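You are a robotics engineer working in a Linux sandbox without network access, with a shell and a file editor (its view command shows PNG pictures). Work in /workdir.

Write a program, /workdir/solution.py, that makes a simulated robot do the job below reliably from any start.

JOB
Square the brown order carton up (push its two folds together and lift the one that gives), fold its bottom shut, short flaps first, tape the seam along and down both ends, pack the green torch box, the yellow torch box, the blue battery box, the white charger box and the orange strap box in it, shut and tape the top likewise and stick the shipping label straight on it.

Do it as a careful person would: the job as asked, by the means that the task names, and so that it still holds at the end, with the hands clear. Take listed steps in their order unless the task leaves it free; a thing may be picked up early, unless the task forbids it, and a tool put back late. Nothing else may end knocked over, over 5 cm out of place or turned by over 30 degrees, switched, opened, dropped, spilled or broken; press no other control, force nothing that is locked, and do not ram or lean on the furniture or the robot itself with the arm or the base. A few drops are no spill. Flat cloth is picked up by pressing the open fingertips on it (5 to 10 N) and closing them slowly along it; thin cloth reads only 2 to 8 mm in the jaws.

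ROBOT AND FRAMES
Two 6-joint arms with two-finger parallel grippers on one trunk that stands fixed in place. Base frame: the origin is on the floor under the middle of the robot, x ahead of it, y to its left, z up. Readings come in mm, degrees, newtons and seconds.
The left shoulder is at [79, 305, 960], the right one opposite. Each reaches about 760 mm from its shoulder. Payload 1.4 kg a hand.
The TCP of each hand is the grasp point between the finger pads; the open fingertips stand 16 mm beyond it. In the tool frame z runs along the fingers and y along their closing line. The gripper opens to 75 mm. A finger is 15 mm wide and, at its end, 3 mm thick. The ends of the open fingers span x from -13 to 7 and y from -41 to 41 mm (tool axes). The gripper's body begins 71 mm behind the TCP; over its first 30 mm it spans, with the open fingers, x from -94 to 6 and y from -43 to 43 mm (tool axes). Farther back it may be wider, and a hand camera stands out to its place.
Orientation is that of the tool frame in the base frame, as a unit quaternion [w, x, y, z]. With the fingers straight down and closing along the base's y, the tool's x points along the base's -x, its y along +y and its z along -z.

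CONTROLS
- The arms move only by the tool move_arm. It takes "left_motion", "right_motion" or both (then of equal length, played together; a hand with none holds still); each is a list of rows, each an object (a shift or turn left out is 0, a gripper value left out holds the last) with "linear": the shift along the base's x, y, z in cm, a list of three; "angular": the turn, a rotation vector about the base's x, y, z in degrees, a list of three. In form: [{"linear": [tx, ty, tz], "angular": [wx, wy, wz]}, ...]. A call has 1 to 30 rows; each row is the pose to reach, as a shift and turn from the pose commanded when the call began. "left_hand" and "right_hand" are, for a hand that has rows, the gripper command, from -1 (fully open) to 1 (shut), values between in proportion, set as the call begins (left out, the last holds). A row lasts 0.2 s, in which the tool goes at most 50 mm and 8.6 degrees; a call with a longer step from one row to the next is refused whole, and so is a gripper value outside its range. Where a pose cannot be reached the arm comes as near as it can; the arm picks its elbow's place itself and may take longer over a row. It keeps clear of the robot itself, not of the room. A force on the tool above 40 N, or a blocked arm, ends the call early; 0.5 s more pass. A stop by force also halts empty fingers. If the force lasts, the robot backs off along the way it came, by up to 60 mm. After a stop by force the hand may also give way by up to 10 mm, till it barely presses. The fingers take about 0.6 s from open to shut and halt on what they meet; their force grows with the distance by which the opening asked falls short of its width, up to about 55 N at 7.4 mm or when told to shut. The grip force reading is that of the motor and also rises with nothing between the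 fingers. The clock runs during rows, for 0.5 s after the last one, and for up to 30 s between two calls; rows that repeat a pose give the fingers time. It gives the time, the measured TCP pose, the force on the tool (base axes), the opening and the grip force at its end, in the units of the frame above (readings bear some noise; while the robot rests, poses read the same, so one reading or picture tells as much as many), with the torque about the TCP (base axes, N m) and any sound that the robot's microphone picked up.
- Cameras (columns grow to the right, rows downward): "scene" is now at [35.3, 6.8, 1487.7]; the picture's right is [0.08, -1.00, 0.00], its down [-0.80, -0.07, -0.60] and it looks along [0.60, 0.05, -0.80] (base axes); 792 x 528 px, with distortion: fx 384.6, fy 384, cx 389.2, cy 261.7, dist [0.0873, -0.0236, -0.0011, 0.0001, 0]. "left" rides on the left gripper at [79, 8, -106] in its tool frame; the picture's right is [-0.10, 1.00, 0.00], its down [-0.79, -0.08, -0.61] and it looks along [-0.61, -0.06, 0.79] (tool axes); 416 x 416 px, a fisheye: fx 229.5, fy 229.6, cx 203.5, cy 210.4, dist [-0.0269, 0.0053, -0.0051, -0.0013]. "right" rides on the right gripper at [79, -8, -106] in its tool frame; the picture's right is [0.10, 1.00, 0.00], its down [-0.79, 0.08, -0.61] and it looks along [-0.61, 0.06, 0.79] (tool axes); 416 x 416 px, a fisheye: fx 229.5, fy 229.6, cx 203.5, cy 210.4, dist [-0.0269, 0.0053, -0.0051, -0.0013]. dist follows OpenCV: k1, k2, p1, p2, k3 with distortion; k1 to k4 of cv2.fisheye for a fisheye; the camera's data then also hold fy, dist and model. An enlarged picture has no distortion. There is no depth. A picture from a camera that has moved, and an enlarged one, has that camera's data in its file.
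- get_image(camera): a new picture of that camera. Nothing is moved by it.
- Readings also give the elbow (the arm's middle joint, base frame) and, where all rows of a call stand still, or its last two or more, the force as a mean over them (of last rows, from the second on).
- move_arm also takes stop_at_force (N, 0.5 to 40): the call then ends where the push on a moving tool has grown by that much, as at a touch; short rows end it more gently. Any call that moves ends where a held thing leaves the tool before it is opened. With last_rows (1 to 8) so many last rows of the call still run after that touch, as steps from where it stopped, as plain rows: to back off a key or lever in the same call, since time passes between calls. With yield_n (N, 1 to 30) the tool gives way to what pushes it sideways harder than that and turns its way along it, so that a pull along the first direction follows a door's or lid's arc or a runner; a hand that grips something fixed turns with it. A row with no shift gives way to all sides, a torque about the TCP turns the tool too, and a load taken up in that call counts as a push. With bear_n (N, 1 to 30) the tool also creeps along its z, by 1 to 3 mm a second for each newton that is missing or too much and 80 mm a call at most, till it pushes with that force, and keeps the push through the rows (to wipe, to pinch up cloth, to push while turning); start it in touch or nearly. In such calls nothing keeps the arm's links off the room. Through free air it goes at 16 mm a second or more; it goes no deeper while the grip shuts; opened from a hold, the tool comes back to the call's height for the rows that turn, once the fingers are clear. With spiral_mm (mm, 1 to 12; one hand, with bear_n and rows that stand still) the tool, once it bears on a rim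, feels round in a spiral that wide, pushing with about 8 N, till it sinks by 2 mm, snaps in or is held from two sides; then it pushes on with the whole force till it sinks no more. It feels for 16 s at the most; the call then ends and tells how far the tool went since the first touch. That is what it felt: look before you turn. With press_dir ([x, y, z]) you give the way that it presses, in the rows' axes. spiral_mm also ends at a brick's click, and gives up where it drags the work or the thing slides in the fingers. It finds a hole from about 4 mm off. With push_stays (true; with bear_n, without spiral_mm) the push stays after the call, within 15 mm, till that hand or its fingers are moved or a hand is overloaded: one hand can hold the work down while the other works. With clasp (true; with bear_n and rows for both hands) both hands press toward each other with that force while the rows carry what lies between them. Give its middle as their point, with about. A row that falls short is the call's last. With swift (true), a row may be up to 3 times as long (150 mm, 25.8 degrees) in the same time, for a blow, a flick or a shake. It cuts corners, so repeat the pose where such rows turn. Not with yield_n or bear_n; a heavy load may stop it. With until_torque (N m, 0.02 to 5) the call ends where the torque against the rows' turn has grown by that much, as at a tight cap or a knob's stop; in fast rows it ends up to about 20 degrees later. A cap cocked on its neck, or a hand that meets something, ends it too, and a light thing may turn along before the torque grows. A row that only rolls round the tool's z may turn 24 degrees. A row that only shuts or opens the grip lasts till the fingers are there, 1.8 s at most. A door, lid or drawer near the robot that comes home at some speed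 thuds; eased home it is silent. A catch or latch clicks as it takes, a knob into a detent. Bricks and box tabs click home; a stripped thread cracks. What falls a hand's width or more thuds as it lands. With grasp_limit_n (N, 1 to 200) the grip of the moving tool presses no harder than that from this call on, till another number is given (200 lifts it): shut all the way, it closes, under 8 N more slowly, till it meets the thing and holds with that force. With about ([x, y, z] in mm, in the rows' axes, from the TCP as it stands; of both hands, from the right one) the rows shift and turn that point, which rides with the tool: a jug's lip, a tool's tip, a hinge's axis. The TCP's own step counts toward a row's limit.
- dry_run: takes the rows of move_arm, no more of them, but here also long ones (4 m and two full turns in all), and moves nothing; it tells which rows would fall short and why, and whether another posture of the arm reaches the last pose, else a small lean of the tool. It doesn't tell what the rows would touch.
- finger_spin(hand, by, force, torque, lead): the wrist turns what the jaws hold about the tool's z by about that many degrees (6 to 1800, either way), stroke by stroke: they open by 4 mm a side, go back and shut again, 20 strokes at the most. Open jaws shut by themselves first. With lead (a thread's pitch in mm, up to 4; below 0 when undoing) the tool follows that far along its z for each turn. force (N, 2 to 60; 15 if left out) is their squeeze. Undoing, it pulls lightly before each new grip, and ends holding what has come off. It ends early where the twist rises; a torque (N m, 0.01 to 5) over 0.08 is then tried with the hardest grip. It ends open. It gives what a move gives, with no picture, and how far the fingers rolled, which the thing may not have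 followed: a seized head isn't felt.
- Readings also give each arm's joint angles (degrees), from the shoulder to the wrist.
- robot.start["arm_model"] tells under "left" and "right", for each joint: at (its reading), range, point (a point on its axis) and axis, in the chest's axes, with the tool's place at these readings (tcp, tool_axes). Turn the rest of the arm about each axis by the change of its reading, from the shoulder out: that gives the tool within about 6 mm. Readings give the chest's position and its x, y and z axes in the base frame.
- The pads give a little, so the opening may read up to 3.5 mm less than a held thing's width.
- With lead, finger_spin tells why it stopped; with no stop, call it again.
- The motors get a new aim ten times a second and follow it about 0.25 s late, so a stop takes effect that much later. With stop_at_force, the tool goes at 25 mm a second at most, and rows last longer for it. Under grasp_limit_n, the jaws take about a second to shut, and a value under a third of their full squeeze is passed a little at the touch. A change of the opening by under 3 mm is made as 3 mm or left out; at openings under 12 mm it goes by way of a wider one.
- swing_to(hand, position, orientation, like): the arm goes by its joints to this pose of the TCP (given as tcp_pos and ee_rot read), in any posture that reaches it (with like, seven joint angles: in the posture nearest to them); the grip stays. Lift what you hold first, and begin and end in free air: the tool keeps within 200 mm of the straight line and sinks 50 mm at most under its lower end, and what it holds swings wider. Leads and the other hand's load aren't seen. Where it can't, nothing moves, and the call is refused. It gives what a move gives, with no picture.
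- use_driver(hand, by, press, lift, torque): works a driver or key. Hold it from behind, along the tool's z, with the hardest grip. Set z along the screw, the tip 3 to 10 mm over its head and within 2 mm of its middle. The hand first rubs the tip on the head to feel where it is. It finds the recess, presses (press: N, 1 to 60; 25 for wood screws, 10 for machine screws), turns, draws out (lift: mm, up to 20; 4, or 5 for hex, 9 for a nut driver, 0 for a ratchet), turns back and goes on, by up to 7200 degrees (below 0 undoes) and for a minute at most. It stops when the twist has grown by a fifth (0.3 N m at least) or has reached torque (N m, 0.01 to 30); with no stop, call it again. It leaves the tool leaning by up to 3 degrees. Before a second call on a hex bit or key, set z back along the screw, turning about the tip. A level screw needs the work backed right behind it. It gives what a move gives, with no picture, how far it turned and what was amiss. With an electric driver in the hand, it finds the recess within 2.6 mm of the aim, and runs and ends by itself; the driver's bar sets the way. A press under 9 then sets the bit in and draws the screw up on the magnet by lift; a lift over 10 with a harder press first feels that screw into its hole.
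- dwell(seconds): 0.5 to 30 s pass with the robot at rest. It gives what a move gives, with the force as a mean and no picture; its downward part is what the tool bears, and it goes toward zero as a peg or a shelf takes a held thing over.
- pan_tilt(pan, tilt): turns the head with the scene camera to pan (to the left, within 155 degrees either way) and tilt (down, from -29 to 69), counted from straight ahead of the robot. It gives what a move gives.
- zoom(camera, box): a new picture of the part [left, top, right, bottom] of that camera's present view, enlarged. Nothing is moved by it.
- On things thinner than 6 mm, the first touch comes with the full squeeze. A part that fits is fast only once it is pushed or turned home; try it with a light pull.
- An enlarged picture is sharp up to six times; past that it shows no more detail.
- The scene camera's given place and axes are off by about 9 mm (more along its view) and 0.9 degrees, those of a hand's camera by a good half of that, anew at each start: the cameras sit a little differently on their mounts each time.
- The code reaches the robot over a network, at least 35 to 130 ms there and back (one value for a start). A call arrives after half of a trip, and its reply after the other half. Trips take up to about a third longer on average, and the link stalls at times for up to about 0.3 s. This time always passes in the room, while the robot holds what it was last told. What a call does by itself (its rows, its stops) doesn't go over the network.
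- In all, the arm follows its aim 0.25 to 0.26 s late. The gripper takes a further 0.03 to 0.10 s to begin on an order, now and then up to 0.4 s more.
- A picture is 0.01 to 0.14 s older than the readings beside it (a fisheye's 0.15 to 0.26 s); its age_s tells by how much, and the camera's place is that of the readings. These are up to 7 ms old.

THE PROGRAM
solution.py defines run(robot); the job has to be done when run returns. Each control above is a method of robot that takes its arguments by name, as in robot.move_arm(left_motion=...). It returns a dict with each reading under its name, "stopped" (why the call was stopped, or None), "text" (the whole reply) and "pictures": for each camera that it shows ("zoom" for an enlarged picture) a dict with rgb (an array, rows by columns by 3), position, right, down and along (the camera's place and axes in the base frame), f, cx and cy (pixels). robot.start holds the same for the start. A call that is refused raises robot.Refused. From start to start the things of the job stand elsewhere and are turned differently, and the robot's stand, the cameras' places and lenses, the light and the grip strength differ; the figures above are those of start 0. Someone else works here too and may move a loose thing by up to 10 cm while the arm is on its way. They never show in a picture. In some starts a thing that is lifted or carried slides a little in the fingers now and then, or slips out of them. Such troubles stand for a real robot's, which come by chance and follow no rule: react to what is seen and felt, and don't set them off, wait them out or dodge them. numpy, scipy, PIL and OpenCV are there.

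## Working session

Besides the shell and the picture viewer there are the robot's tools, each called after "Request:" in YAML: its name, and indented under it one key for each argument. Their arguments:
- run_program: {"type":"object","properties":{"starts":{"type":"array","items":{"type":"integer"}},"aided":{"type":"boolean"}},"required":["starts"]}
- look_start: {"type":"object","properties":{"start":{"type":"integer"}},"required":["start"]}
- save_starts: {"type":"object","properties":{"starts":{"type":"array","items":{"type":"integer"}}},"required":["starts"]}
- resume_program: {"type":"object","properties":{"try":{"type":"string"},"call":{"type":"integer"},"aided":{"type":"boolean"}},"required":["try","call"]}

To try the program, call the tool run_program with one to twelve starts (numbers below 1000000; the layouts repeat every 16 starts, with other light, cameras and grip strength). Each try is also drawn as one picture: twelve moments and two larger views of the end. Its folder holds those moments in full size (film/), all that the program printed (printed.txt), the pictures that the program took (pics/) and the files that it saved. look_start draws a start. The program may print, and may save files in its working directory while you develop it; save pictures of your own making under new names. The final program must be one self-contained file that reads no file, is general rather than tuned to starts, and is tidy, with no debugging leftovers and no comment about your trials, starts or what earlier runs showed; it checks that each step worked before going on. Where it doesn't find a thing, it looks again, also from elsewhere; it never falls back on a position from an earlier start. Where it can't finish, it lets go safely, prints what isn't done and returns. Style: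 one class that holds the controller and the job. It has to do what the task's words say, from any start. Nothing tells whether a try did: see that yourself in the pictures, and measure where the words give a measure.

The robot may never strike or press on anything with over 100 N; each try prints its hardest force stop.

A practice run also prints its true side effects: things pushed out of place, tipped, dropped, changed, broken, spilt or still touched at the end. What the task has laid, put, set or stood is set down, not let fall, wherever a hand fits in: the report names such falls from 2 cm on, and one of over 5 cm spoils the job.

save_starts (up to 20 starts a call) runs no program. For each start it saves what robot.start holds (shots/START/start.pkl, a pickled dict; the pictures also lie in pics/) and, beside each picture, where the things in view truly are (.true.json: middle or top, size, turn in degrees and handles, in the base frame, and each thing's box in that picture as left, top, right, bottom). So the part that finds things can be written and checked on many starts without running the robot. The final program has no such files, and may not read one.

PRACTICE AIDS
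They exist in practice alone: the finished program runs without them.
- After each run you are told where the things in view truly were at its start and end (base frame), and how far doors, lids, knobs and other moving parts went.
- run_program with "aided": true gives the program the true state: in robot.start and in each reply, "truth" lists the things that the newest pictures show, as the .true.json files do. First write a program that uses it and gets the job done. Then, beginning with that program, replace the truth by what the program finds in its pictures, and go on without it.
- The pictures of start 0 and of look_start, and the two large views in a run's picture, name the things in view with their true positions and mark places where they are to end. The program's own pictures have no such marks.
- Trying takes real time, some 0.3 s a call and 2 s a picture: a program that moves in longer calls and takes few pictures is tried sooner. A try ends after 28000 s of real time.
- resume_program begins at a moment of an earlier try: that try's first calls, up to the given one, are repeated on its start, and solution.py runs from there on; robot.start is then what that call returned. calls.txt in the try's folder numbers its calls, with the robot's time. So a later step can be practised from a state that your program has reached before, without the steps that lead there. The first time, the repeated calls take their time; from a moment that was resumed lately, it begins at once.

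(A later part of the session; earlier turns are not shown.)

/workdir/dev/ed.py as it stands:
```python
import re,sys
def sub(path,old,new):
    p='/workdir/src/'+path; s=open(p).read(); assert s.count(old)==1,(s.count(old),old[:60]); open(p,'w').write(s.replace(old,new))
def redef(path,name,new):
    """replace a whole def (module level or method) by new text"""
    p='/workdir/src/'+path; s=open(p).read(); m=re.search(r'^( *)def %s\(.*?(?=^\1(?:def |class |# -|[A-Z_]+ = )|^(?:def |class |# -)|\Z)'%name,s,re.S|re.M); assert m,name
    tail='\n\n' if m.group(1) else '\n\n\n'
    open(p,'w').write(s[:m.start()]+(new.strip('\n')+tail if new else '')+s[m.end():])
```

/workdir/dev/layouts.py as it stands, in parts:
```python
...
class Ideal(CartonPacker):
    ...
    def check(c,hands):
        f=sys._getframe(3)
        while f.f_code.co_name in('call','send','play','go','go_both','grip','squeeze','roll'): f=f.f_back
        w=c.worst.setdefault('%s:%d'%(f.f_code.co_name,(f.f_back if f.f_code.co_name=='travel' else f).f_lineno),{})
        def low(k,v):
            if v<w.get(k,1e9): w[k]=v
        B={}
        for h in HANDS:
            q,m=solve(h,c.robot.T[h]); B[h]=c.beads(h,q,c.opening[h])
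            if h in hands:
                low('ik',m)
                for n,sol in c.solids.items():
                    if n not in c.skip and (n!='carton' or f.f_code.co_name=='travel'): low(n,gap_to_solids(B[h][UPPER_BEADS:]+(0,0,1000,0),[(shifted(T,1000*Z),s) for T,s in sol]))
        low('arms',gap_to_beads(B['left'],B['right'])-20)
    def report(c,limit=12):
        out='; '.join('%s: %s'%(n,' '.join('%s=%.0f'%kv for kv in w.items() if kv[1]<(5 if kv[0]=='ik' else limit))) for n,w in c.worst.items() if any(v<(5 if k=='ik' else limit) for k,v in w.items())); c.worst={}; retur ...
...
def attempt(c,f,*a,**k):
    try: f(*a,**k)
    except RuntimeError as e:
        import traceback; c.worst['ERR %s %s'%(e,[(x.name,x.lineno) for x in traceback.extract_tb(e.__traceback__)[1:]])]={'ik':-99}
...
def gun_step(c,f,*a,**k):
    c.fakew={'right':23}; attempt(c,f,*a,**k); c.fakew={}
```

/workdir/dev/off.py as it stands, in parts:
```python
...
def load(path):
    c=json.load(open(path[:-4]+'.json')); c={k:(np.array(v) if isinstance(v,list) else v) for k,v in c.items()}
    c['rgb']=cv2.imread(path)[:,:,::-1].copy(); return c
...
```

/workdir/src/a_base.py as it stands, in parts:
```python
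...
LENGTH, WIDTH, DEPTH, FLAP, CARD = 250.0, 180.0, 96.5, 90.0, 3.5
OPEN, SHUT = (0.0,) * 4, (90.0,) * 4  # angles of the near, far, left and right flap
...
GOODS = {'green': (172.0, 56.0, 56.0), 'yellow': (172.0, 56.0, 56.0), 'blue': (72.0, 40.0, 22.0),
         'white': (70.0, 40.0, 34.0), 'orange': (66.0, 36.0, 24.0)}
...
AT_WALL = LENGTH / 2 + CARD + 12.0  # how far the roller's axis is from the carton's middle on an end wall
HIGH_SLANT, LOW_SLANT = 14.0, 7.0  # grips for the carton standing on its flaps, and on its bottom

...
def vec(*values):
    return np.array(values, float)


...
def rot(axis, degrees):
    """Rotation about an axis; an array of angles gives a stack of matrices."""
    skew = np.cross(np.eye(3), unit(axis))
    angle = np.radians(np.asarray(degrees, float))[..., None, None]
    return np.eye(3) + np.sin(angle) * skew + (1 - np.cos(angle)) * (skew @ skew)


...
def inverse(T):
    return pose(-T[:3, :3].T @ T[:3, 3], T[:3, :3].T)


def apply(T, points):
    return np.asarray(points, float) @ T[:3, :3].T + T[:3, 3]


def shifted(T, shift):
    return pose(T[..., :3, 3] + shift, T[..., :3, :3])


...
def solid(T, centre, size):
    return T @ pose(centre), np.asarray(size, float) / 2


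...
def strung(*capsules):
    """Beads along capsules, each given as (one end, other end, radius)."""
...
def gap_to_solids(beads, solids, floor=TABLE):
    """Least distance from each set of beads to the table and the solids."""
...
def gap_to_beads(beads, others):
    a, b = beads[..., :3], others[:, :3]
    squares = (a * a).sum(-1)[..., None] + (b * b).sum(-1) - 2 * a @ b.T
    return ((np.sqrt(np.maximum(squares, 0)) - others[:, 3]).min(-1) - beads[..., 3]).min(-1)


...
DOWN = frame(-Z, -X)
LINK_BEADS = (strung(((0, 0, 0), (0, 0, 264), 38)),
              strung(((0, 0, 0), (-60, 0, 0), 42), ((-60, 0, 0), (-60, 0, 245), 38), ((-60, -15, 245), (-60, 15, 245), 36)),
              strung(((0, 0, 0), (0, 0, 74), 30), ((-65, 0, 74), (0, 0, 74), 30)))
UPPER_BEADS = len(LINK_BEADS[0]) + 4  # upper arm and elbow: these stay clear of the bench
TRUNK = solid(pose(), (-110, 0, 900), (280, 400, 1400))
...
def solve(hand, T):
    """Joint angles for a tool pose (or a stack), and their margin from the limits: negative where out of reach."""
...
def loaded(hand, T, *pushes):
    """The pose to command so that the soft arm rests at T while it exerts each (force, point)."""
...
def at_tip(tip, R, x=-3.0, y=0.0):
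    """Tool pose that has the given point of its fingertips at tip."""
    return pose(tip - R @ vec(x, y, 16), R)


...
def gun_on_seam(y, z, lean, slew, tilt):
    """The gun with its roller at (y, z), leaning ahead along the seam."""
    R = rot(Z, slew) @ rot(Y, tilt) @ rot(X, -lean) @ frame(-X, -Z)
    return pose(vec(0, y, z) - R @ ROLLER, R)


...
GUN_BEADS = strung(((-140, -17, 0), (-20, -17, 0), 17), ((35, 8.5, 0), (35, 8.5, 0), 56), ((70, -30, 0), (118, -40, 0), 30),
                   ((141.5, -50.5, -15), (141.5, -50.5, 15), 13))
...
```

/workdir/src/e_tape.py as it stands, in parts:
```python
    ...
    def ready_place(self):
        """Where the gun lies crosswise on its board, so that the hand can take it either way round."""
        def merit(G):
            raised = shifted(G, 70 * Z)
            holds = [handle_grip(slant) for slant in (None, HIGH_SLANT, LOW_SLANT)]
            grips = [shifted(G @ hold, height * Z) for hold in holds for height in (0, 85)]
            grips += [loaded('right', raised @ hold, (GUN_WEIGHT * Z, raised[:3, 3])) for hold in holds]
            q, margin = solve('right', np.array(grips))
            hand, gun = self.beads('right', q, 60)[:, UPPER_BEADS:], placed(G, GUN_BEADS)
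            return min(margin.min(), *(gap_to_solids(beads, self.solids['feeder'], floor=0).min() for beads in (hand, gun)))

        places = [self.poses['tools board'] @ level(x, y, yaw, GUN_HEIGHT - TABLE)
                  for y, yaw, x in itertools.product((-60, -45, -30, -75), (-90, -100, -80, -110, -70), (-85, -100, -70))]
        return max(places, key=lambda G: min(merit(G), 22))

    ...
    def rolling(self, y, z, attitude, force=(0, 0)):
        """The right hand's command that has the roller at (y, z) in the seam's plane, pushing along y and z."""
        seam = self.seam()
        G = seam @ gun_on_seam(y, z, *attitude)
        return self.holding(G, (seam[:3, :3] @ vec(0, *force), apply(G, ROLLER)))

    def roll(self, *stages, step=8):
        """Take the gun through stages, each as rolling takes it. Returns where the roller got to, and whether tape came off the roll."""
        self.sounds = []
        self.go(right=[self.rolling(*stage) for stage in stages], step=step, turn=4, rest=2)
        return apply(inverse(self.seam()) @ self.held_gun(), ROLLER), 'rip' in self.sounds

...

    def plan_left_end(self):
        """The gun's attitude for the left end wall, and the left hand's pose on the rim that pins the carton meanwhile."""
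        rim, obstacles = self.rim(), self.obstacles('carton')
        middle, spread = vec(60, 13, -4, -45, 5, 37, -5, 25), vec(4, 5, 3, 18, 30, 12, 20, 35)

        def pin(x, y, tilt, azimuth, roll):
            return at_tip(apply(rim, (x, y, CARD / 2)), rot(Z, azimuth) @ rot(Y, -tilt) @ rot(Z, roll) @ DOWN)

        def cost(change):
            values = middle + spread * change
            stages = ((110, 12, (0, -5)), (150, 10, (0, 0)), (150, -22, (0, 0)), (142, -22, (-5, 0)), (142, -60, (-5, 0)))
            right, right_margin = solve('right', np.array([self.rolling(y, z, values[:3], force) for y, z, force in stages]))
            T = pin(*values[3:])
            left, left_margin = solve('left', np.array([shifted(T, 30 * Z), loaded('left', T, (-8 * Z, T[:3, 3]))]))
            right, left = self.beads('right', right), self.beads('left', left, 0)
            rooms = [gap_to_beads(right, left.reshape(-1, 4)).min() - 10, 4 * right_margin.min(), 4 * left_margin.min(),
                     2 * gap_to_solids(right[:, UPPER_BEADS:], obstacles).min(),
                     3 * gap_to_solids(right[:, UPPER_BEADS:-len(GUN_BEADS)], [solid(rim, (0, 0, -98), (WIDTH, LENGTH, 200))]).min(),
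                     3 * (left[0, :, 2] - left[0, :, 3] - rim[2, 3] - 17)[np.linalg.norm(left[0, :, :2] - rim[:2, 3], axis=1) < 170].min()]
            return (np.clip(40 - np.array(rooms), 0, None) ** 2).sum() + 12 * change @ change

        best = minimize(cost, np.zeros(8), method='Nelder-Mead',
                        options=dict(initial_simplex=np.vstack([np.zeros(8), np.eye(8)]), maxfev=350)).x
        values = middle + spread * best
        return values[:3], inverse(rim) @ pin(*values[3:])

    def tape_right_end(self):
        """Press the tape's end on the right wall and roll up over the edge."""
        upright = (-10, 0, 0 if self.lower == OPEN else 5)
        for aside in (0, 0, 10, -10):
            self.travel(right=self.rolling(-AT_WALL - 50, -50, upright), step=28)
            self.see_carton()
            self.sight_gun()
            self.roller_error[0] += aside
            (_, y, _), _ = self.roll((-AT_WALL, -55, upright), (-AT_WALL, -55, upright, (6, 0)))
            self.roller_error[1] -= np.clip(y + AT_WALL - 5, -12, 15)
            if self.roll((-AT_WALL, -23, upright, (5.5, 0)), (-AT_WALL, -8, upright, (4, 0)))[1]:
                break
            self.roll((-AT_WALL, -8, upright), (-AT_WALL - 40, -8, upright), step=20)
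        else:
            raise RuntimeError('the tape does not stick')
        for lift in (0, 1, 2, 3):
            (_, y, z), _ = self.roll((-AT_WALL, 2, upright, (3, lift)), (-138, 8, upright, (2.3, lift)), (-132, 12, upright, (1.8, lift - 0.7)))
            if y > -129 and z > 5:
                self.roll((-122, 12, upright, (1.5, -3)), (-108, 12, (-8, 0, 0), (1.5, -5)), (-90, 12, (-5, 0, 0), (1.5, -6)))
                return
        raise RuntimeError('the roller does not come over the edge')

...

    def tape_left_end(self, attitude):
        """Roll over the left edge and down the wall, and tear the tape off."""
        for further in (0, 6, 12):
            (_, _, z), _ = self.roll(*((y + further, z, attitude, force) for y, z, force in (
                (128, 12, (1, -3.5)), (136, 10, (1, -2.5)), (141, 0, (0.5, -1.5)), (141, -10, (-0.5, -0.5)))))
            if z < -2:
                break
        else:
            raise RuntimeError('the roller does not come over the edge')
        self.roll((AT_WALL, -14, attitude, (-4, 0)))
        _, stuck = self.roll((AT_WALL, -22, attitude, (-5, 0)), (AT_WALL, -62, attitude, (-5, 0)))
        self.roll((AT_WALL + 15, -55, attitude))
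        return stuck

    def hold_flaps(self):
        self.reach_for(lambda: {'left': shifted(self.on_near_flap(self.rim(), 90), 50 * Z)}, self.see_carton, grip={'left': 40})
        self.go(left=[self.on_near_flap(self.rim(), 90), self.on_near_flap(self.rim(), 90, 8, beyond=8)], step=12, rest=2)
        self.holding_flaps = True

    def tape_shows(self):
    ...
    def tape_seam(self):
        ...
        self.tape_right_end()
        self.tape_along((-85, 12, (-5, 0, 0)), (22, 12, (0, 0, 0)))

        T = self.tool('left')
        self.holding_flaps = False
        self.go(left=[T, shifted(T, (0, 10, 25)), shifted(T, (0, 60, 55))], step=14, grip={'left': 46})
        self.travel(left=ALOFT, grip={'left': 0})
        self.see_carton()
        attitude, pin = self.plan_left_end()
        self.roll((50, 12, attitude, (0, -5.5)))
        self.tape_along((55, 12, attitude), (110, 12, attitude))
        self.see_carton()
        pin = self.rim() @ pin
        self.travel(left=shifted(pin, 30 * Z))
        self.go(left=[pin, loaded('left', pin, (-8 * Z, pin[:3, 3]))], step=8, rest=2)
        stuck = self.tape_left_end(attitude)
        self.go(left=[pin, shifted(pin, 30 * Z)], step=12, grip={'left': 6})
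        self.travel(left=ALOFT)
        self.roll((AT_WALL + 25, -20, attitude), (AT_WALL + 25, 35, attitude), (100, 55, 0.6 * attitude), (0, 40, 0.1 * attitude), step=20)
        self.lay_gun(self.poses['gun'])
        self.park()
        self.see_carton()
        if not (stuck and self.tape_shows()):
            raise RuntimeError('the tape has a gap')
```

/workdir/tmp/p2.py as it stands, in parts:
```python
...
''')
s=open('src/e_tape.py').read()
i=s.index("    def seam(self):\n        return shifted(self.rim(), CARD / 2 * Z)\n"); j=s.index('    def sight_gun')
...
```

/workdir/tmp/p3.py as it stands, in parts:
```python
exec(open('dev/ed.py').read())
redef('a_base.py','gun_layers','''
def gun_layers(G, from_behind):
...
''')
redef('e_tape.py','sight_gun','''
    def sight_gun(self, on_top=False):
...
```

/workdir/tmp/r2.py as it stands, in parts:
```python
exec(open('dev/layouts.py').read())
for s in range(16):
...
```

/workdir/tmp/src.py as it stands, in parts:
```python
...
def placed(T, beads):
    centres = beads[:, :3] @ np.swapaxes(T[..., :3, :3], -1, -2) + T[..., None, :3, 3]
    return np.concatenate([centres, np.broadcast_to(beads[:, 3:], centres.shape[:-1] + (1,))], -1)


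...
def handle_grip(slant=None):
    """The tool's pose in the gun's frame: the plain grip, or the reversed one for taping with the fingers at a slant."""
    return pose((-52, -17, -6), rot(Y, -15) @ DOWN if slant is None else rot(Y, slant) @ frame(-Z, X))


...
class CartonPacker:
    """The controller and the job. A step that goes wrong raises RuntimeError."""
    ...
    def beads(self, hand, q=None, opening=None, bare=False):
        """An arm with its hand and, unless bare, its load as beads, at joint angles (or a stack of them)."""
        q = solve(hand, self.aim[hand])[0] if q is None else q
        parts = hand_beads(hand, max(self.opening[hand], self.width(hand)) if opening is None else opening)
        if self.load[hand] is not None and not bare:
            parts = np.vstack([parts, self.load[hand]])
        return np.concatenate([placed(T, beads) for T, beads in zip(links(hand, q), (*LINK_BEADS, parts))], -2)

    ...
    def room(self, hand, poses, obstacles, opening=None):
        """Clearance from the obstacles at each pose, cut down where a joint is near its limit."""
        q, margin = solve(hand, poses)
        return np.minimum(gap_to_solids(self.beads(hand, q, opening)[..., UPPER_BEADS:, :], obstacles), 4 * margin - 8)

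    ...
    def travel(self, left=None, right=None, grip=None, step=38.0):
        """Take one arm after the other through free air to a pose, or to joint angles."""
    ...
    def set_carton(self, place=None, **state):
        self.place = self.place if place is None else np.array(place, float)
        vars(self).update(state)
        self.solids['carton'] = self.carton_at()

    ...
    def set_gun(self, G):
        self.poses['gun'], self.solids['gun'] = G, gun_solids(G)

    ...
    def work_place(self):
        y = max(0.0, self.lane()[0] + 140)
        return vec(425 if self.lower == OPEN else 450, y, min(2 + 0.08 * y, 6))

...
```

```bash
cd /workdir; cat > tmp/p4.py <<'E'
exec(open('dev/ed.py').read())
sub('a_base.py',"""              strung(((0, 0, 0), (-60, 0, 0), 42), ((-60, 0, 0), (-60, 0, 245), 38), ((-60, -15, 245), (-60, 15, 245), 36)),
""","""              strung(((0, -16, 0), (-60, -16, 0), 42), ((0, 16, 0), (-60, 16, 0), 42), ((-60, -14, 50), (-60, 14, 50), 40),
                     ((-60, 0, 70), (-60, 0, 245), 38), ((-60, -15, 245), (-60, 15, 245), 36)),
""")
sub('a_base.py',"len(LINK_BEADS[0]) + 4 ","len(LINK_BEADS[0]) + 8 ")
sub('a_base.py',"HIGH_SLANT, LOW_SLANT","TAIL = 64.0  # how far the roller goes down an end wall\nHIGH_SLANT, LOW_SLANT")
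redef('e_tape.py','plan_left_end','''
    def plan_left_end(self):
        """The gun's attitude for the left end wall, and the left hand's pose on the rim that pins the carton meanwhile."""
        rim, seam, obstacles = self.rim(), self.seam(), self.obstacles('carton')
        middle, spread = vec(58, 11, -4, -15, 5, 37, -5, 25), vec(4, 5, 3, 14, 30, 12, 20, 35)
        stages = ((110, 12, (0, -6)), (147, 0, (0, 0)), (AT_WALL, -TAIL, (-7, 0)), (AT_WALL + 6, -TAIL, (0, 0)))

        def pin(x, y, tilt, azimuth, roll):
            return at_tip(apply(rim, (x, y, CARD / 2)), rot(Z, azimuth) @ rot(Y, -tilt) @ rot(Z, roll) @ DOWN)

        def cost(change):
            values = middle + spread * change
            attitude, T = values[:3], pin(*values[3:])
            right, right_margin = solve('right', np.array([seam @ gun_on_seam(y, z, *attitude) @ self.gun_grip for y, z, _ in stages]
                                                          + [self.rolling(y, z, attitude, force) for y, z, force in stages]))
            left, left_margin = solve('left', np.array([T, shifted(T, 30 * Z), loaded('left', T, (3 * Y - 9 * Z, T[:3, 3]))]))
            right, left = self.beads('right', right[:len(stages)]), self.beads('left', left[:2], 0)
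            rooms = [gap_to_beads(right, left.reshape(-1, 4)).min() - 15, 4 * right_margin.min(), 4 * left_margin.min(),
                     2 * gap_to_solids(right[:, UPPER_BEADS:-len(GUN_BEADS)], obstacles).min(),
                     3 * gap_to_solids(right[:, UPPER_BEADS:-len(GUN_BEADS)], [solid(rim, (0, 0, -98), (WIDTH, LENGTH, 200))]).min(),
                     3 * (left[1, :, 2] - left[1, :, 3] - rim[2, 3] - 17)[np.linalg.norm(left[1, :, :2] - rim[:2, 3], axis=1) < 170].min()]
            return (np.clip(40 - np.array(rooms), 0, None) ** 2).sum() + 12 * change @ change

        best = minimize(cost, np.zeros(8), method='Nelder-Mead',
                        options=dict(initial_simplex=np.vstack([np.zeros(8), np.eye(8)]), maxfev=400)).x
        values = middle + spread * best
        return values[:3], inverse(rim) @ pin(*values[3:])
''')
redef('e_tape.py','tape_left_end','''
    def tape_left_end(self, attitude):
        """Roll over the left edge and down the wall. Returns whether tape came off there."""
        for further in (0, 6, 12):
            (_, _, z), _ = self.roll(*((y + further, z, attitude, force) for y, z, force in (
                (128, 12, (1, -3.5)), (136, 10, (1, -2.5)), (141, 0, (0.5, -1.5)), (141, -10, (-0.5, -0.5)))))
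            if z < -2:
                break
        else:
            raise RuntimeError('the roller does not come over the edge')
        for force in (7, 8.5, 10):
            self.roll((AT_WALL, -16, attitude, (-force, 0)))
            _, stuck = self.roll((AT_WALL, -TAIL, attitude, (-force, -1.5)))
            self.roll((AT_WALL + 3, -TAIL + 8, attitude))
            if stuck:
                return True
            self.roll((AT_WALL + 3, -16, attitude))
        return False
''')
sub('e_tape.py',"loaded('left', pin, (-8 * Z, pin[:3, 3]))], step=8","loaded('left', pin, (-8 * Z, pin[:3, 3])), loaded('left', pin, (3 * Y - 9 * Z, pin[:3, 3]))], step=8")
sub('e_tape.py',"self.roll((AT_WALL + 25, -20, attitude), (AT_WALL + 25, 35, attitude),","self.roll((AT_WALL + 12, -20, attitude), (AT_WALL + 12, 30, attitude),")
sub('e_tape.py',"self.roll((-AT_WALL, -55, upright), (-AT_WALL, -55, upright, (6, 0)))","self.roll((-AT_WALL, -TAIL, upright), (-AT_WALL, -TAIL, upright, (6.5, 0)))")
sub('e_tape.py',"self.roll((-AT_WALL, -23, upright, (5.5, 0)), (-AT_WALL, -8, upright, (4, 0)))","self.roll((-AT_WALL, -23, upright, (6, 0)), (-AT_WALL, -8, upright, (4.5, 0)))")
E
python3 tmp/p4.py; cat >> dev/layouts.py <<'E'
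Ideal.sight_gun=lambda *a,**k:None
Ideal.tape_shows=lambda *a:True
def _roll(c,*st,**k):
    CartonPacker.roll(c,*st,**k); y,z=st[-1][:2]; return vec(0,y+5*(y<0),z),True
Ideal.roll=_roll
E
sed -i "s/'squeeze','roll')/'squeeze','roll','_roll')/" dev/layouts.py
cat > tmp/t5.py <<'E'
exec(open('dev/layouts.py').read())
_p=CartonPacker.plan_left_end
def pf(c):
    t=time.time(); a,T=_p(c); c.info=(a,apply(T,(0,0,16))[:2],T[:3,2].round(2)*100,'%.1fs'%(time.time()-t)); return a,T
CartonPacker.plan_left_end=pf
def one(s):
    out=[]
    for lower in (OPEN,SHUT):
        c=Ideal(s); c.set_gun(c.ready_place()); c.lying=False; c.shear=90.; c.lower=lower; c.set_carton(c.work_place()); c.info=()
        if lower==SHUT:
            for k in GOODS: del c.solids[k]
        attempt(c,c.fold_flaps); r=c.report(); c.skip=('gun','tools board'); gun_step(c,c.tape_seam)
        out.append(' '.join(map(str,(s,c.place,*c.info,r,'|',c.report(10)))))
    return '\n'.join(out)
from multiprocessing import Pool
for o in Pool(2).imap(one,[int(a) for a in sys.argv[1:]] or range(16)): print(o,flush=True)
E
python3 tmp/t5.py | sed -E 's/  +/ /g' | cut -c1-260
```

```text
0 [425. 0. 2.] [60.5 9.1 -2.6] [-19.3 -0.7] [ 65. -10. -75.] 2.7s | tape_right_end:1472: ik=3; tape_left_end:1498: arms=10; tape_left_end:1505: arms=-13; tape_left_end:1506: arms=-9; tape_left_end:1507: arms=8; tape_seam:1548: ik=3
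0 [450. 0. 2.] [59.4 13.8 -2.5] [-24.6 18.8] [ 60. -7. -80.] 2.6s | tape_right_end:1472: ik=2; tape_right_end:1474: ik=4; tape_left_end:1505: arms=-12; tape_left_end:1506: arms=-7; tape_left_end:1507: arms=6
1 [425. 0. 2.] [60.5 9.1 -2.6] [-19.3 -0.7] [ 65. -10. -75.] 2.7s | tape_right_end:1472: ik=3; tape_left_end:1498: arms=10; tape_left_end:1505: arms=-13; tape_left_end:1506: arms=-9; tape_left_end:1507: arms=8; tape_seam:1548: ik=3
1 [450. 0. 2.] [59.4 13.8 -2.5] [-24.6 18.8] [ 60. -7. -80.] 2.6s | tape_right_end:1472: ik=2; tape_right_end:1474: ik=4; tape_left_end:1505: arms=-12; tape_left_end:1506: arms=-7; tape_left_end:1507: arms=6
2 [425. 42.7 5.4] [58.8 15. -2. ] [-40.5 -4.1] [ 66. -9. -75.] 3.0s | tape_right_end:1472: ik=1; tape_right_end:1474: ik=4; tape_left_end:1498: arms=6; tape_left_end:1505: arms=6; tape_left_end:1506: arms=8; tape_seam:1548: ik=3
2 [450. 42.7 5.4] [55.3 17.7 0.1] [-33.4 11.1] [ 58. -15. -80.] 3.2s | tape_right_end:1472: ik=4; tape_left_end:1498: arms=8; tape_left_end:1505: arms=-9; tape_left_end:1506: arms=-10; tape_left_end:1507: arms=-5
3 [425. 0. 2.] [60.5 9.1 -2.6] [-19.3 -0.7] [ 65. -10. -75.] 3.1s | tape_right_end:1472: ik=3; tape_left_end:1498: arms=10; tape_left_end:1505: arms=-13; tape_left_end:1506: arms=-9; tape_left_end:1507: arms=8; tape_seam:1548: ik=3
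3 [450. 0. 2.] [59.4 13.8 -2.5] [-24.6 18.8] [ 60. -7. -80.] 2.9s | tape_right_end:1472: ik=2; tape_right_end:1474: ik=4; tape_left_end:1505: arms=-12; tape_left_end:1506: arms=-7; tape_left_end:1507: arms=6
4 [425. 0. 2.] [60.5 9.1 -2.6] [-19.3 -0.7] [ 65. -10. -75.] 3.0s | tape_right_end:1472: ik=3; tape_left_end:1498: arms=10; tape_left_end:1505: arms=-13; tape_left_end:1506: arms=-9; tape_left_end:1507: arms=8; tape_seam:1548: ik=3
4 [450. 0. 2.] [59.4 13.8 -2.5] [-24.6 18.8] [ 60. -7. -80.] 3.1s | tape_right_end:1472: ik=2; tape_right_end:1474: ik=4; tape_left_end:1505: arms=-12; tape_left_end:1506: arms=-7; tape_left_end:1507: arms=6
5 [425. 0. 2.] [60.5 9.1 -2.6] [-19.3 -0.7] [ 65. -10. -75.] 3.2s | tape_right_end:1472: ik=3; tape_left_end:1498: arms=10; tape_left_end:1505: arms=-13; tape_left_end:1506: arms=-9; tape_left_end:1507: arms=8; tape_seam:1548: ik=3
5 [450. 0. 2.] [59.4 13.8 -2.5] [-24.6 18.8] [ 60. -7. -80.] 2.9s | tape_right_end:1472: ik=2; tape_right_end:1474: ik=4; tape_left_end:1505: arms=-12; tape_left_end:1506: arms=-7; tape_left_end:1507: arms=6
6 [425. 0. 2.] [60.5 9.1 -2.6] [-19.3 -0.7] [ 65. -10. -75.] 3.0s | tape_right_end:1472: ik=3; tape_left_end:1498: arms=10; tape_left_end:1505: arms=-13; tape_left_end:1506: arms=-9; tape_left_end:1507: arms=8; tape_seam:1548: ik=3
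6 [450. 0. 2.] [59.4 13.8 -2.5] [-24.6 18.8] [ 60. -7. -80.] 3.0s | tape_right_end:1472: ik=2; tape_right_end:1474: ik=4; tape_left_end:1505: arms=-12; tape_left_end:1506: arms=-7; tape_left_end:1507: arms=6
7 [425. 0. 2.] [60.5 9.1 -2.6] [-19.3 -0.7] [ 65. -10. -75.] 2.9s | tape_right_end:1472: ik=3; tape_left_end:1498: arms=10; tape_left_end:1505: arms=-13; tape_left_end:1506: arms=-9; tape_left_end:1507: arms=8; tape_seam:1548: ik=3
7 [450. 0. 2.] [59.4 13.8 -2.5] [-24.6 18.8] [ 60. -7. -80.] 2.9s | tape_right_end:1472: ik=2; tape_right_end:1474: ik=4; tape_left_end:1505: arms=-12; tape_left_end:1506: arms=-7; tape_left_end:1507: arms=6
8 [425. 0. 2.] [60.5 9.1 -2.6] [-19.3 -0.7] [ 65. -10. -75.] 3.2s | tape_right_end:1472: ik=3; tape_left_end:1498: arms=10; tape_left_end:1505: arms=-13; tape_left_end:1506: arms=-9; tape_left_end:1507: arms=8; tape_seam:1548: ik=3
8 [450. 0. 2.] [59.4 13.8 -2.5] [-24.6 18.8] [ 60. -7. -80.] 3.2s | tape_right_end:1472: ik=2; tape_right_end:1474: ik=4; tape_left_end:1505: arms=-12; tape_left_end:1506: arms=-7; tape_left_end:1507: arms=6
9 [425. 0. 2.] [60.5 9.1 -2.6] [-19.3 -0.7] [ 65. -10. -75.] 3.3s | tape_right_end:1472: ik=3; tape_left_end:1498: arms=10; tape_left_end:1505: arms=-13; tape_left_end:1506: arms=-9; tape_left_end:1507: arms=8; tape_seam:1548: ik=3
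9 [450. 0. 2.] [59.4 13.8 -2.5] [-24.6 18.8] [ 60. -7. -80.] 3.2s | tape_right_end:1472: ik=2; tape_right_end:1474: ik=4; tape_left_end:1505: arms=-12; tape_left_end:1506: arms=-7; tape_left_end:1507: arms=6
10 [425. 25.1 4. ] [59.4 12.2 -3. ] [-28.8 -4.8] [ 66. -13. -74.] 3.1s | tape_right_end:1472: ik=2; tape_right_end:1474: ik=4; tape_left_end:1498: arms=8; tape_left_end:1505: arms=-4; tape_left_end:1506: arms=-1; tape_left_end:1507: arms=10; tape_seam:1548: ik
10 [450. 25.1 4. ] [57.8 16.4 -1. ] [-33.2 2.6] [ 56. -21. -80.] 3.0s | tape_right_end:1472: ik=3; tape_right_end:1474: ik=5; tape_left_end:1498: arms=9; tape_left_end:1505: arms=-10; tape_left_end:1506: arms=-6; tape_left_end:1507: arms=4
11 [425. 0. 2.] [60.5 9.1 -2.6] [-19.3 -0.7] [ 65. -10. -75.] 2.9s | take_gun:1345: feeder=8; tape_right_end:1472: ik=3; tape_left_end:1498: arms=10; tape_left_end:1505: arms=-13; tape_left_end:1506: arms=-9; tape_left_end:1507: arms=8; tape_seam:1548: ik=3; l
11 [450. 0. 2.] [59.4 13.8 -2.5] [-24.6 18.8] [ 60. -7. -80.] 3.0s | take_gun:1345: feeder=9; tape_right_end:1472: ik=2; tape_right_end:1474: ik=4; tape_left_end:1505: arms=-12; tape_left_end:1506: arms=-7; tape_left_end:1507: arms=6; lay_gun:1354: feeder=5
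12 [425. 0. 2.] [60.5 9.1 -2.6] [-19.3 -0.7] [ 65. -10. -75.] 3.3s | tape_right_end:1472: ik=3; tape_left_end:1498: arms=10; tape_left_end:1505: arms=-13; tape_left_end:1506: arms=-9; tape_left_end:1507: arms=8; tape_seam:1548: ik=3
12 [450. 0. 2.] [59.4 13.8 -2.5] [-24.6 18.8] [ 60. -7. -80.] 3.0s | tape_right_end:1472: ik=2; tape_right_end:1474: ik=4; tape_left_end:1505: arms=-12; tape_left_end:1506: arms=-7; tape_left_end:1507: arms=6
13 [425. 0. 2.] [60.5 9.1 -2.6] [-19.3 -0.7] [ 65. -10. -75.] 3.3s | tape_right_end:1472: ik=3; tape_left_end:1498: arms=10; tape_left_end:1505: arms=-13; tape_left_end:1506: arms=-9; tape_left_end:1507: arms=8; tape_seam:1548: ik=3
13 [450. 0. 2.] [59.4 13.8 -2.5] [-24.6 18.8] [ 60. -7. -80.] 3.1s | tape_right_end:1472: ik=2; tape_right_end:1474: ik=4; tape_left_end:1505: arms=-12; tape_left_end:1506: arms=-7; tape_left_end:1507: arms=6
14 [425. 0. 2.] [60.5 9.1 -2.6] [-19.3 -0.7] [ 65. -10. -75.] 2.9s | tape_right_end:1472: ik=3; tape_left_end:1498: arms=10; tape_left_end:1505: arms=-13; tape_left_end:1506: arms=-9; tape_left_end:1507: arms=8; tape_seam:1548: ik=3
14 [450. 0. 2.] [59.4 13.8 -2.5] [-24.6 18.8] [ 60. -7. -80.] 2.9s fold_flaps:1298: order board=10 | tape_right_end:1472: ik=2; tape_right_end:1474: ik=4; tape_left_end:1505: arms=-12; tape_left_end:1506: arms=-7; tape_left_end:1507: arms=6
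15 [425. 0. 2.] [60.5 9.1 -2.6] [-19.3 -0.7] [ 65. -10. -75.] 3.0s | take_gun:1345: feeder=8; tape_right_end:1472: ik=3; tape_left_end:1498: arms=10; tape_left_end:1505: arms=-13; tape_left_end:1506: arms=-9; tape_left_end:1507: arms=8; tape_seam:1548: ik=3; t
15 [450. 0. 2.] [59.4 13.8 -2.5] [-24.6 18.8] [ 60. -7. -80.] 3.0s | take_gun:1345: feeder=8; tape_right_end:1472: ik=2; tape_right_end:1474: ik=4; tape_left_end:1505: arms=-12; tape_left_end:1506: arms=-7; tape_left_end:1507: arms=6; lay_gun:1354: feeder=5
```

```bash
cd /workdir; cat > tmp/p5.py <<'E'
exec(open('dev/ed.py').read())
sub('e_tape.py',"""            right, left = self.beads('right', right[:len(stages)]), self.beads('left', left[:2], 0)
            rooms = [gap_to_beads(right, left.reshape(-1, 4)).min() - 15, 4 * right_margin.min(), 4 * left_margin.min(),
""","""            right, pressing, left = self.beads('right', right[:4]), self.beads('right', right[6]), self.beads('left', left, 0)
            rooms = [gap_to_beads(right, left[:2].reshape(-1, 4)).min() - 15, gap_to_beads(pressing, left[2]),
                     4 * right_margin.min(), 4 * left_margin.min(),
""")
sub('e_tape.py',"14, 30, 12, 20, 35)","14, 30, 12, 20, 45)")
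sub('e_tape.py',"""        upright = (-10, 0, 0 if self.lower == OPEN else 5)
""","""        upright, low = ((-10, 0, tilt + (0 if self.lower == OPEN else 4)) for tilt in (0, 5))
""")
sub('e_tape.py',"self.travel(right=self.rolling(-AT_WALL - 50, -50, upright), step=28)","self.travel(right=self.rolling(-AT_WALL - 50, -50, low), step=28)")
sub('e_tape.py',"self.roll((-AT_WALL, -TAIL, upright), (-AT_WALL, -TAIL, upright, (6.5, 0)))","self.roll((-AT_WALL, -TAIL, low), (-AT_WALL, -TAIL, low, (6.5, 0)))")
E
python3 tmp/p5.py; python3 tmp/t5.py 0 2 10 11 | sed -E 's/  +/ /g' | cut -c1-360
```

```text
0 [425. 0. 2.] [62.4 9.6 -3. ] [-15.8 -8.5] [ 65. -23. -73.] 3.1s | tape_left_end:1499: arms=9; tape_left_end:1506: arms=-7; tape_left_end:1507: arms=-4; tape_seam:1549: ik=3
0 [450. 0. 2.] [59.7 14. -1.6] [-29. -6.2] [ 55. -19. -81.] 3.2s | tape_left_end:1506: arms=-3; tape_left_end:1507: arms=1
2 [425. 42.7 5.4] [58.9 14.8 -2.4] [-36.2 -2.3] [ 69. -6. -72.] 3.1s | tape_left_end:1499: arms=4; tape_seam:1549: ik=3
2 [450. 42.7 5.4] [56.4 18.7 1.5] [-34. -18.1] [ 57. -21. -80.] 3.1s | tape_left_end:1499: arms=5; tape_seam:1549: ik=4
10 [425. 25.1 4. ] [60.7 13.4 -2.2] [-32.7 -5. ] [ 67. -12. -74.] 3.0s | tape_left_end:1499: arms=6; tape_left_end:1506: arms=3; tape_left_end:1507: arms=6; tape_seam:1549: ik=4
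10 [450. 25.1 4. ] [59.6 17.3 -1.7] [-30.8 -10. ] [ 61. -19. -77.] 2.8s | tape_left_end:1499: arms=6; tape_left_end:1506: arms=4; tape_left_end:1507: arms=7
11 [425. 0. 2.] [62.4 9.6 -3. ] [-15.8 -8.5] [ 65. -23. -73.] 2.9s | take_gun:1345: feeder=8; tape_left_end:1499: arms=9; tape_left_end:1506: arms=-7; tape_left_end:1507: arms=-4; tape_seam:1549: ik=3; lay_gun:1354: feeder=4
11 [450. 0. 2.] [59.7 14. -1.6] [-29. -6.2] [ 55. -19. -81.] 2.8s | take_gun:1345: feeder=9; tape_left_end:1506: arms=-3; tape_left_end:1507: arms=1; lay_gun:1354: feeder=5
```

```bash
cd /workdir; cat > tmp/t9.py <<'E'
exec(open('dev/layouts.py').read())
rng=np.random.default_rng(0)
for s,lower,att in ((0,OPEN,(59,10,-3)),(0,SHUT,(58,12,-2)),(2,OPEN,(58,14,-2)),(2,SHUT,(56,17,0))):
    c=Ideal(s); c.lying=False; c.shear=90.; c.lower=lower; c.set_carton(c.work_place()); c.gun_grip=handle_grip(HIGH_SLANT if lower==OPEN else LOW_SLANT); c.load['right']=placed(inverse(c.gun_grip),GUN_BEADS); c.opening['right']=22
    rim=c.rim(); seam=c.seam(); stages=((110,12,(0,-6)),(147,0,(0,0)),(AT_WALL,-TAIL,(-7,0)),(AT_WALL+6,-TAIL,(0,0)))
    q,m=solve('right',np.array([seam@gun_on_seam(y,z,*att)@c.gun_grip for y,z,_ in stages]+[c.rolling(y,z,att,f) for y,z,f in stages])); R=c.beads('right',q)
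    def ev(v):
        x,y,tilt,az,roll=v; T=at_tip(apply(rim,(x,y,CARD/2)),rot(Z,az)@rot(Y,-tilt)@rot(Z,roll)@DOWN)
        ql,ml=solve('left',np.array([T,shifted(T,30*Z),loaded('left',T,(3*Y-9*Z,T[:3,3]))])); L=c.beads('left',ql,0)
        return np.array([gap_to_beads(R[:4],L[:2].reshape(-1,4)).min(),gap_to_beads(R[6],L[2])+15,4*ml.min(),3*(L[1,:,2]-L[1,:,3]-rim[2,3]-17)[np.linalg.norm(L[1,:,:2]-rim[:2,3],axis=1)<170].min()+30])
    V=rng.uniform((-30,-60,0,-70,-170),(30,70,60,50,170),(2500,5)); sc=np.array([ev(v).min() for v in V]); print(s,lower[0],m.min())
    for k in np.argsort(-sc)[:5]:
        r=minimize(lambda v:-ev(v).min()+0.02*v[0]**2,V[k],method='Nelder-Mead',options=dict(maxfev=200,initial_simplex=V[k]+np.vstack([np.zeros(5),8*np.eye(5)]))); print('   ',r.x,ev(r.x))
E
python3 tmp/t9.py
```

```text
0 0.0 14.301515385134769
    [ -4.5 -28.   46.1 -26.2  -0. ] [ 38.9  54.1 255.7  62.1]
    [-2.1 -5.  45.4 -9.  15.6] [ 40.4  40.4 231.8  62.2]
    [ -5.   -2.1  44.3 -16.8  -8.5] [ 40.9  41.9 237.8  62.7]
    [-1.   3.6 45.1 -8.1  8.2] [ 40.3  40.5 229.5  62.4]
    [-2.6  7.7 45.2 -8.5 -1.1] [ 41.   41.2 231.   62.5]
0 90.0 7.141201384018535
    [ -5.6 -22.9  41.3 -25.1   7.3] [ 47.8  47.8 270.   63.9]
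    [ -4.9 -19.1  41.1 -22.9   5.7] [ 48.   48.  270.9  64. ]
    [ -6.6 -21.   40.3 -25.1   8.7] [ 47.6  47.6 272.1  64.3]
    [ -4.4 -19.8  41.2 -22.5   7.2] [ 47.8  47.9 270.9  64. ]
    [ -1.5 -23.7  37.6   9.7  52.3] [42.1 42.5 64.6 67. ]
2 0.0 8.175680028936284
    [-5.  18.7 49.3  5.3 -3.7] [ 33.8  36.  208.   60.7]
    [-6.1 21.2 47.7  4.6 -4.1] [ 33.9  34.8 215.2  61.4]
    [ -2.3 -25.5  48.3   1.8  48.9] [ 32.1  39.4 130.9  62.6]
    [ -4.1 -11.6  48.4 -12.3 -19.6] [ 32.7  38.  240.3  61. ]
    [ -4.5  -4.   48.   -9.5 -20. ] [ 33.1  35.3 241.4  61.2]
2 90.0 6.822613610375617
    [ -3.7 -13.1  45.1 -19.1   0.5] [ 41.   41.  220.7  62.6]
    [ -6.3  -6.   43.6 -12.5  -4.8] [ 41.   41.1 229.1  63. ]
    [ -2.2 -22.4  47.1 -26.4   5.8] [ 40.1  40.1 213.   61.6]
    [-4.4 -5.7 44.8 -4.8  1.3] [ 39.6  39.6 234.4  62.7]
    [ -5.4 -13.   44.5 -16.6   1.4] [ 40.9  41.4 224.3  62.8]
```

```bash
cd /workdir; cat > tmp/p6.py <<'E'
exec(open('dev/ed.py').read())
redef('e_tape.py','plan_left_end','''
    def pinning(self, height=0.0, force=(0, 0)):
        """The left hand pinning the carton by its seam, above the right arm and with its camera clear of that arm's elbow."""
        rim = self.rim()
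        tip = apply(rim, (-4, -20, CARD / 2 + height))
        return loaded('left', at_tip(tip, rot(Z, -22) @ rot(Y, -45) @ DOWN), (rim[:3, :3] @ vec(0, *force), tip))

    def left_end_attitude(self):
        """The gun's attitude for the left end wall that leaves the right arm the most room."""
        seam, obstacles = self.seam(), self.obstacles('carton')
        left = self.beads('left', solve('left', self.pinning())[0], 0)
        stages = ((110, 12, (0, -6)), (147, 0, (0, 0)), (AT_WALL, -TAIL, (-7, 0)), (AT_WALL + 6, -TAIL, (0, 0)))

        def merit(attitude):
            margins = solve('right', np.array([self.rolling(y, z, attitude, force) for y, z, force in stages]))[1]
            q, _ = solve('right', np.array([seam @ gun_on_seam(y, z, *attitude) @ self.gun_grip for y, z, _ in stages]))
            right = self.beads('right', q, bare=True)
            rooms = (gap_to_beads(right, left) - 15, 4 * margins, 2 * gap_to_solids(right[:, UPPER_BEADS:], obstacles),
                     3 * gap_to_solids(right[:, UPPER_BEADS:], [solid(seam, (0, 0, -100), (WIDTH, LENGTH, 200))]))
            change = (attitude - (58, 10, -3)) / vec(4, 5, 3)
            return -((40 - np.min(rooms, 1)).clip(0) ** 2).sum() - 12 * change @ change

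        return max(np.array(list(itertools.product((53, 56, 59, 62), (8, 11, 14, 17, 20), (-4, -2, 0, 2))), float), key=merit)
''')
sub('e_tape.py',"attitude, pin = self.plan_left_end()","attitude = self.left_end_attitude()")
s=open('src/e_tape.py').read(); i=s.index("        pin = self.rim() @ pin"); j=s.index("        self.travel(left=ALOFT)\n")
open('src/e_tape.py','w').write(s[:i]+'''        self.travel(left=self.pinning(30))
        self.go(left=[self.pinning(), self.pinning(0, (0, -8)), self.pinning(0, (3, -9))], step=8, rest=2)
        stuck = self.tape_left_end(attitude)
        self.go(left=[self.pinning(), self.pinning(30)], step=12, grip={'left': 6})
'''+s[j:])
E
python3 tmp/p6.py; sed -i 's/plan_left_end/left_end_attitude/g; s/a,T=_p(c); c.info=.*/a=_p(c); c.info=(a,"%.1fs"%(time.time()-t)); return a/' tmp/t5.py;  python3 tmp/t5.py 0 2 10 11 | sed -E 's/  +/ /g' | cut -c1-360
```

```text
0 [425. 0. 2.] [59. 8. -4.] 0.5s | tape_left_end:1494: arms=4; tape_left_end:1501: arms=4; tape_left_end:1502: arms=6; tape_seam:1543: ik=3
0 [450. 0. 2.] [59. 14. -4.] 0.4s | tape_left_end:1494: arms=7; tape_left_end:1501: arms=-5; tape_left_end:1502: arms=-2
2 [425. 42.7 5.4] [62. 17. 0.] 0.5s | tape_seam:1539: arms=6; tape_left_end:1494: arms=-5; tape_left_end:1501: arms=1; tape_left_end:1502: arms=3; tape_left_end:1503: arms=6; tape_seam:1541: arms=7; tape_seam:1543: ik=3
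2 [450. 42.7 5.4] [59. 20. 2.] 0.4s | tape_seam:1539: arms=9; tape_left_end:1494: arms=0; tape_left_end:1501: arms=-8; tape_left_end:1502: arms=-6; tape_seam:1543: ik=5
10 [425. 25.1 4. ] [62. 14. 0.] 0.5s | tape_seam:1539: arms=9; tape_left_end:1494: arms=-0; tape_left_end:1501: arms=1; tape_left_end:1502: arms=3; tape_seam:1543: ik=2
10 [450. 25.1 4. ] [59. 17. 0.] 0.4s | tape_left_end:1494: arms=4; tape_left_end:1501: arms=-8; tape_left_end:1502: arms=-5
11 [425. 0. 2.] [59. 8. -4.] 0.4s | take_gun:1345: feeder=8; tape_left_end:1494: arms=4; tape_left_end:1501: arms=4; tape_left_end:1502: arms=6; tape_seam:1543: ik=3; lay_gun:1354: feeder=4
11 [450. 0. 2.] [59. 14. -4.] 0.4s | take_gun:1345: feeder=9; tape_left_end:1494: arms=7; tape_left_end:1501: arms=-5; tape_left_end:1502: arms=-2; lay_gun:1354: feeder=5
```

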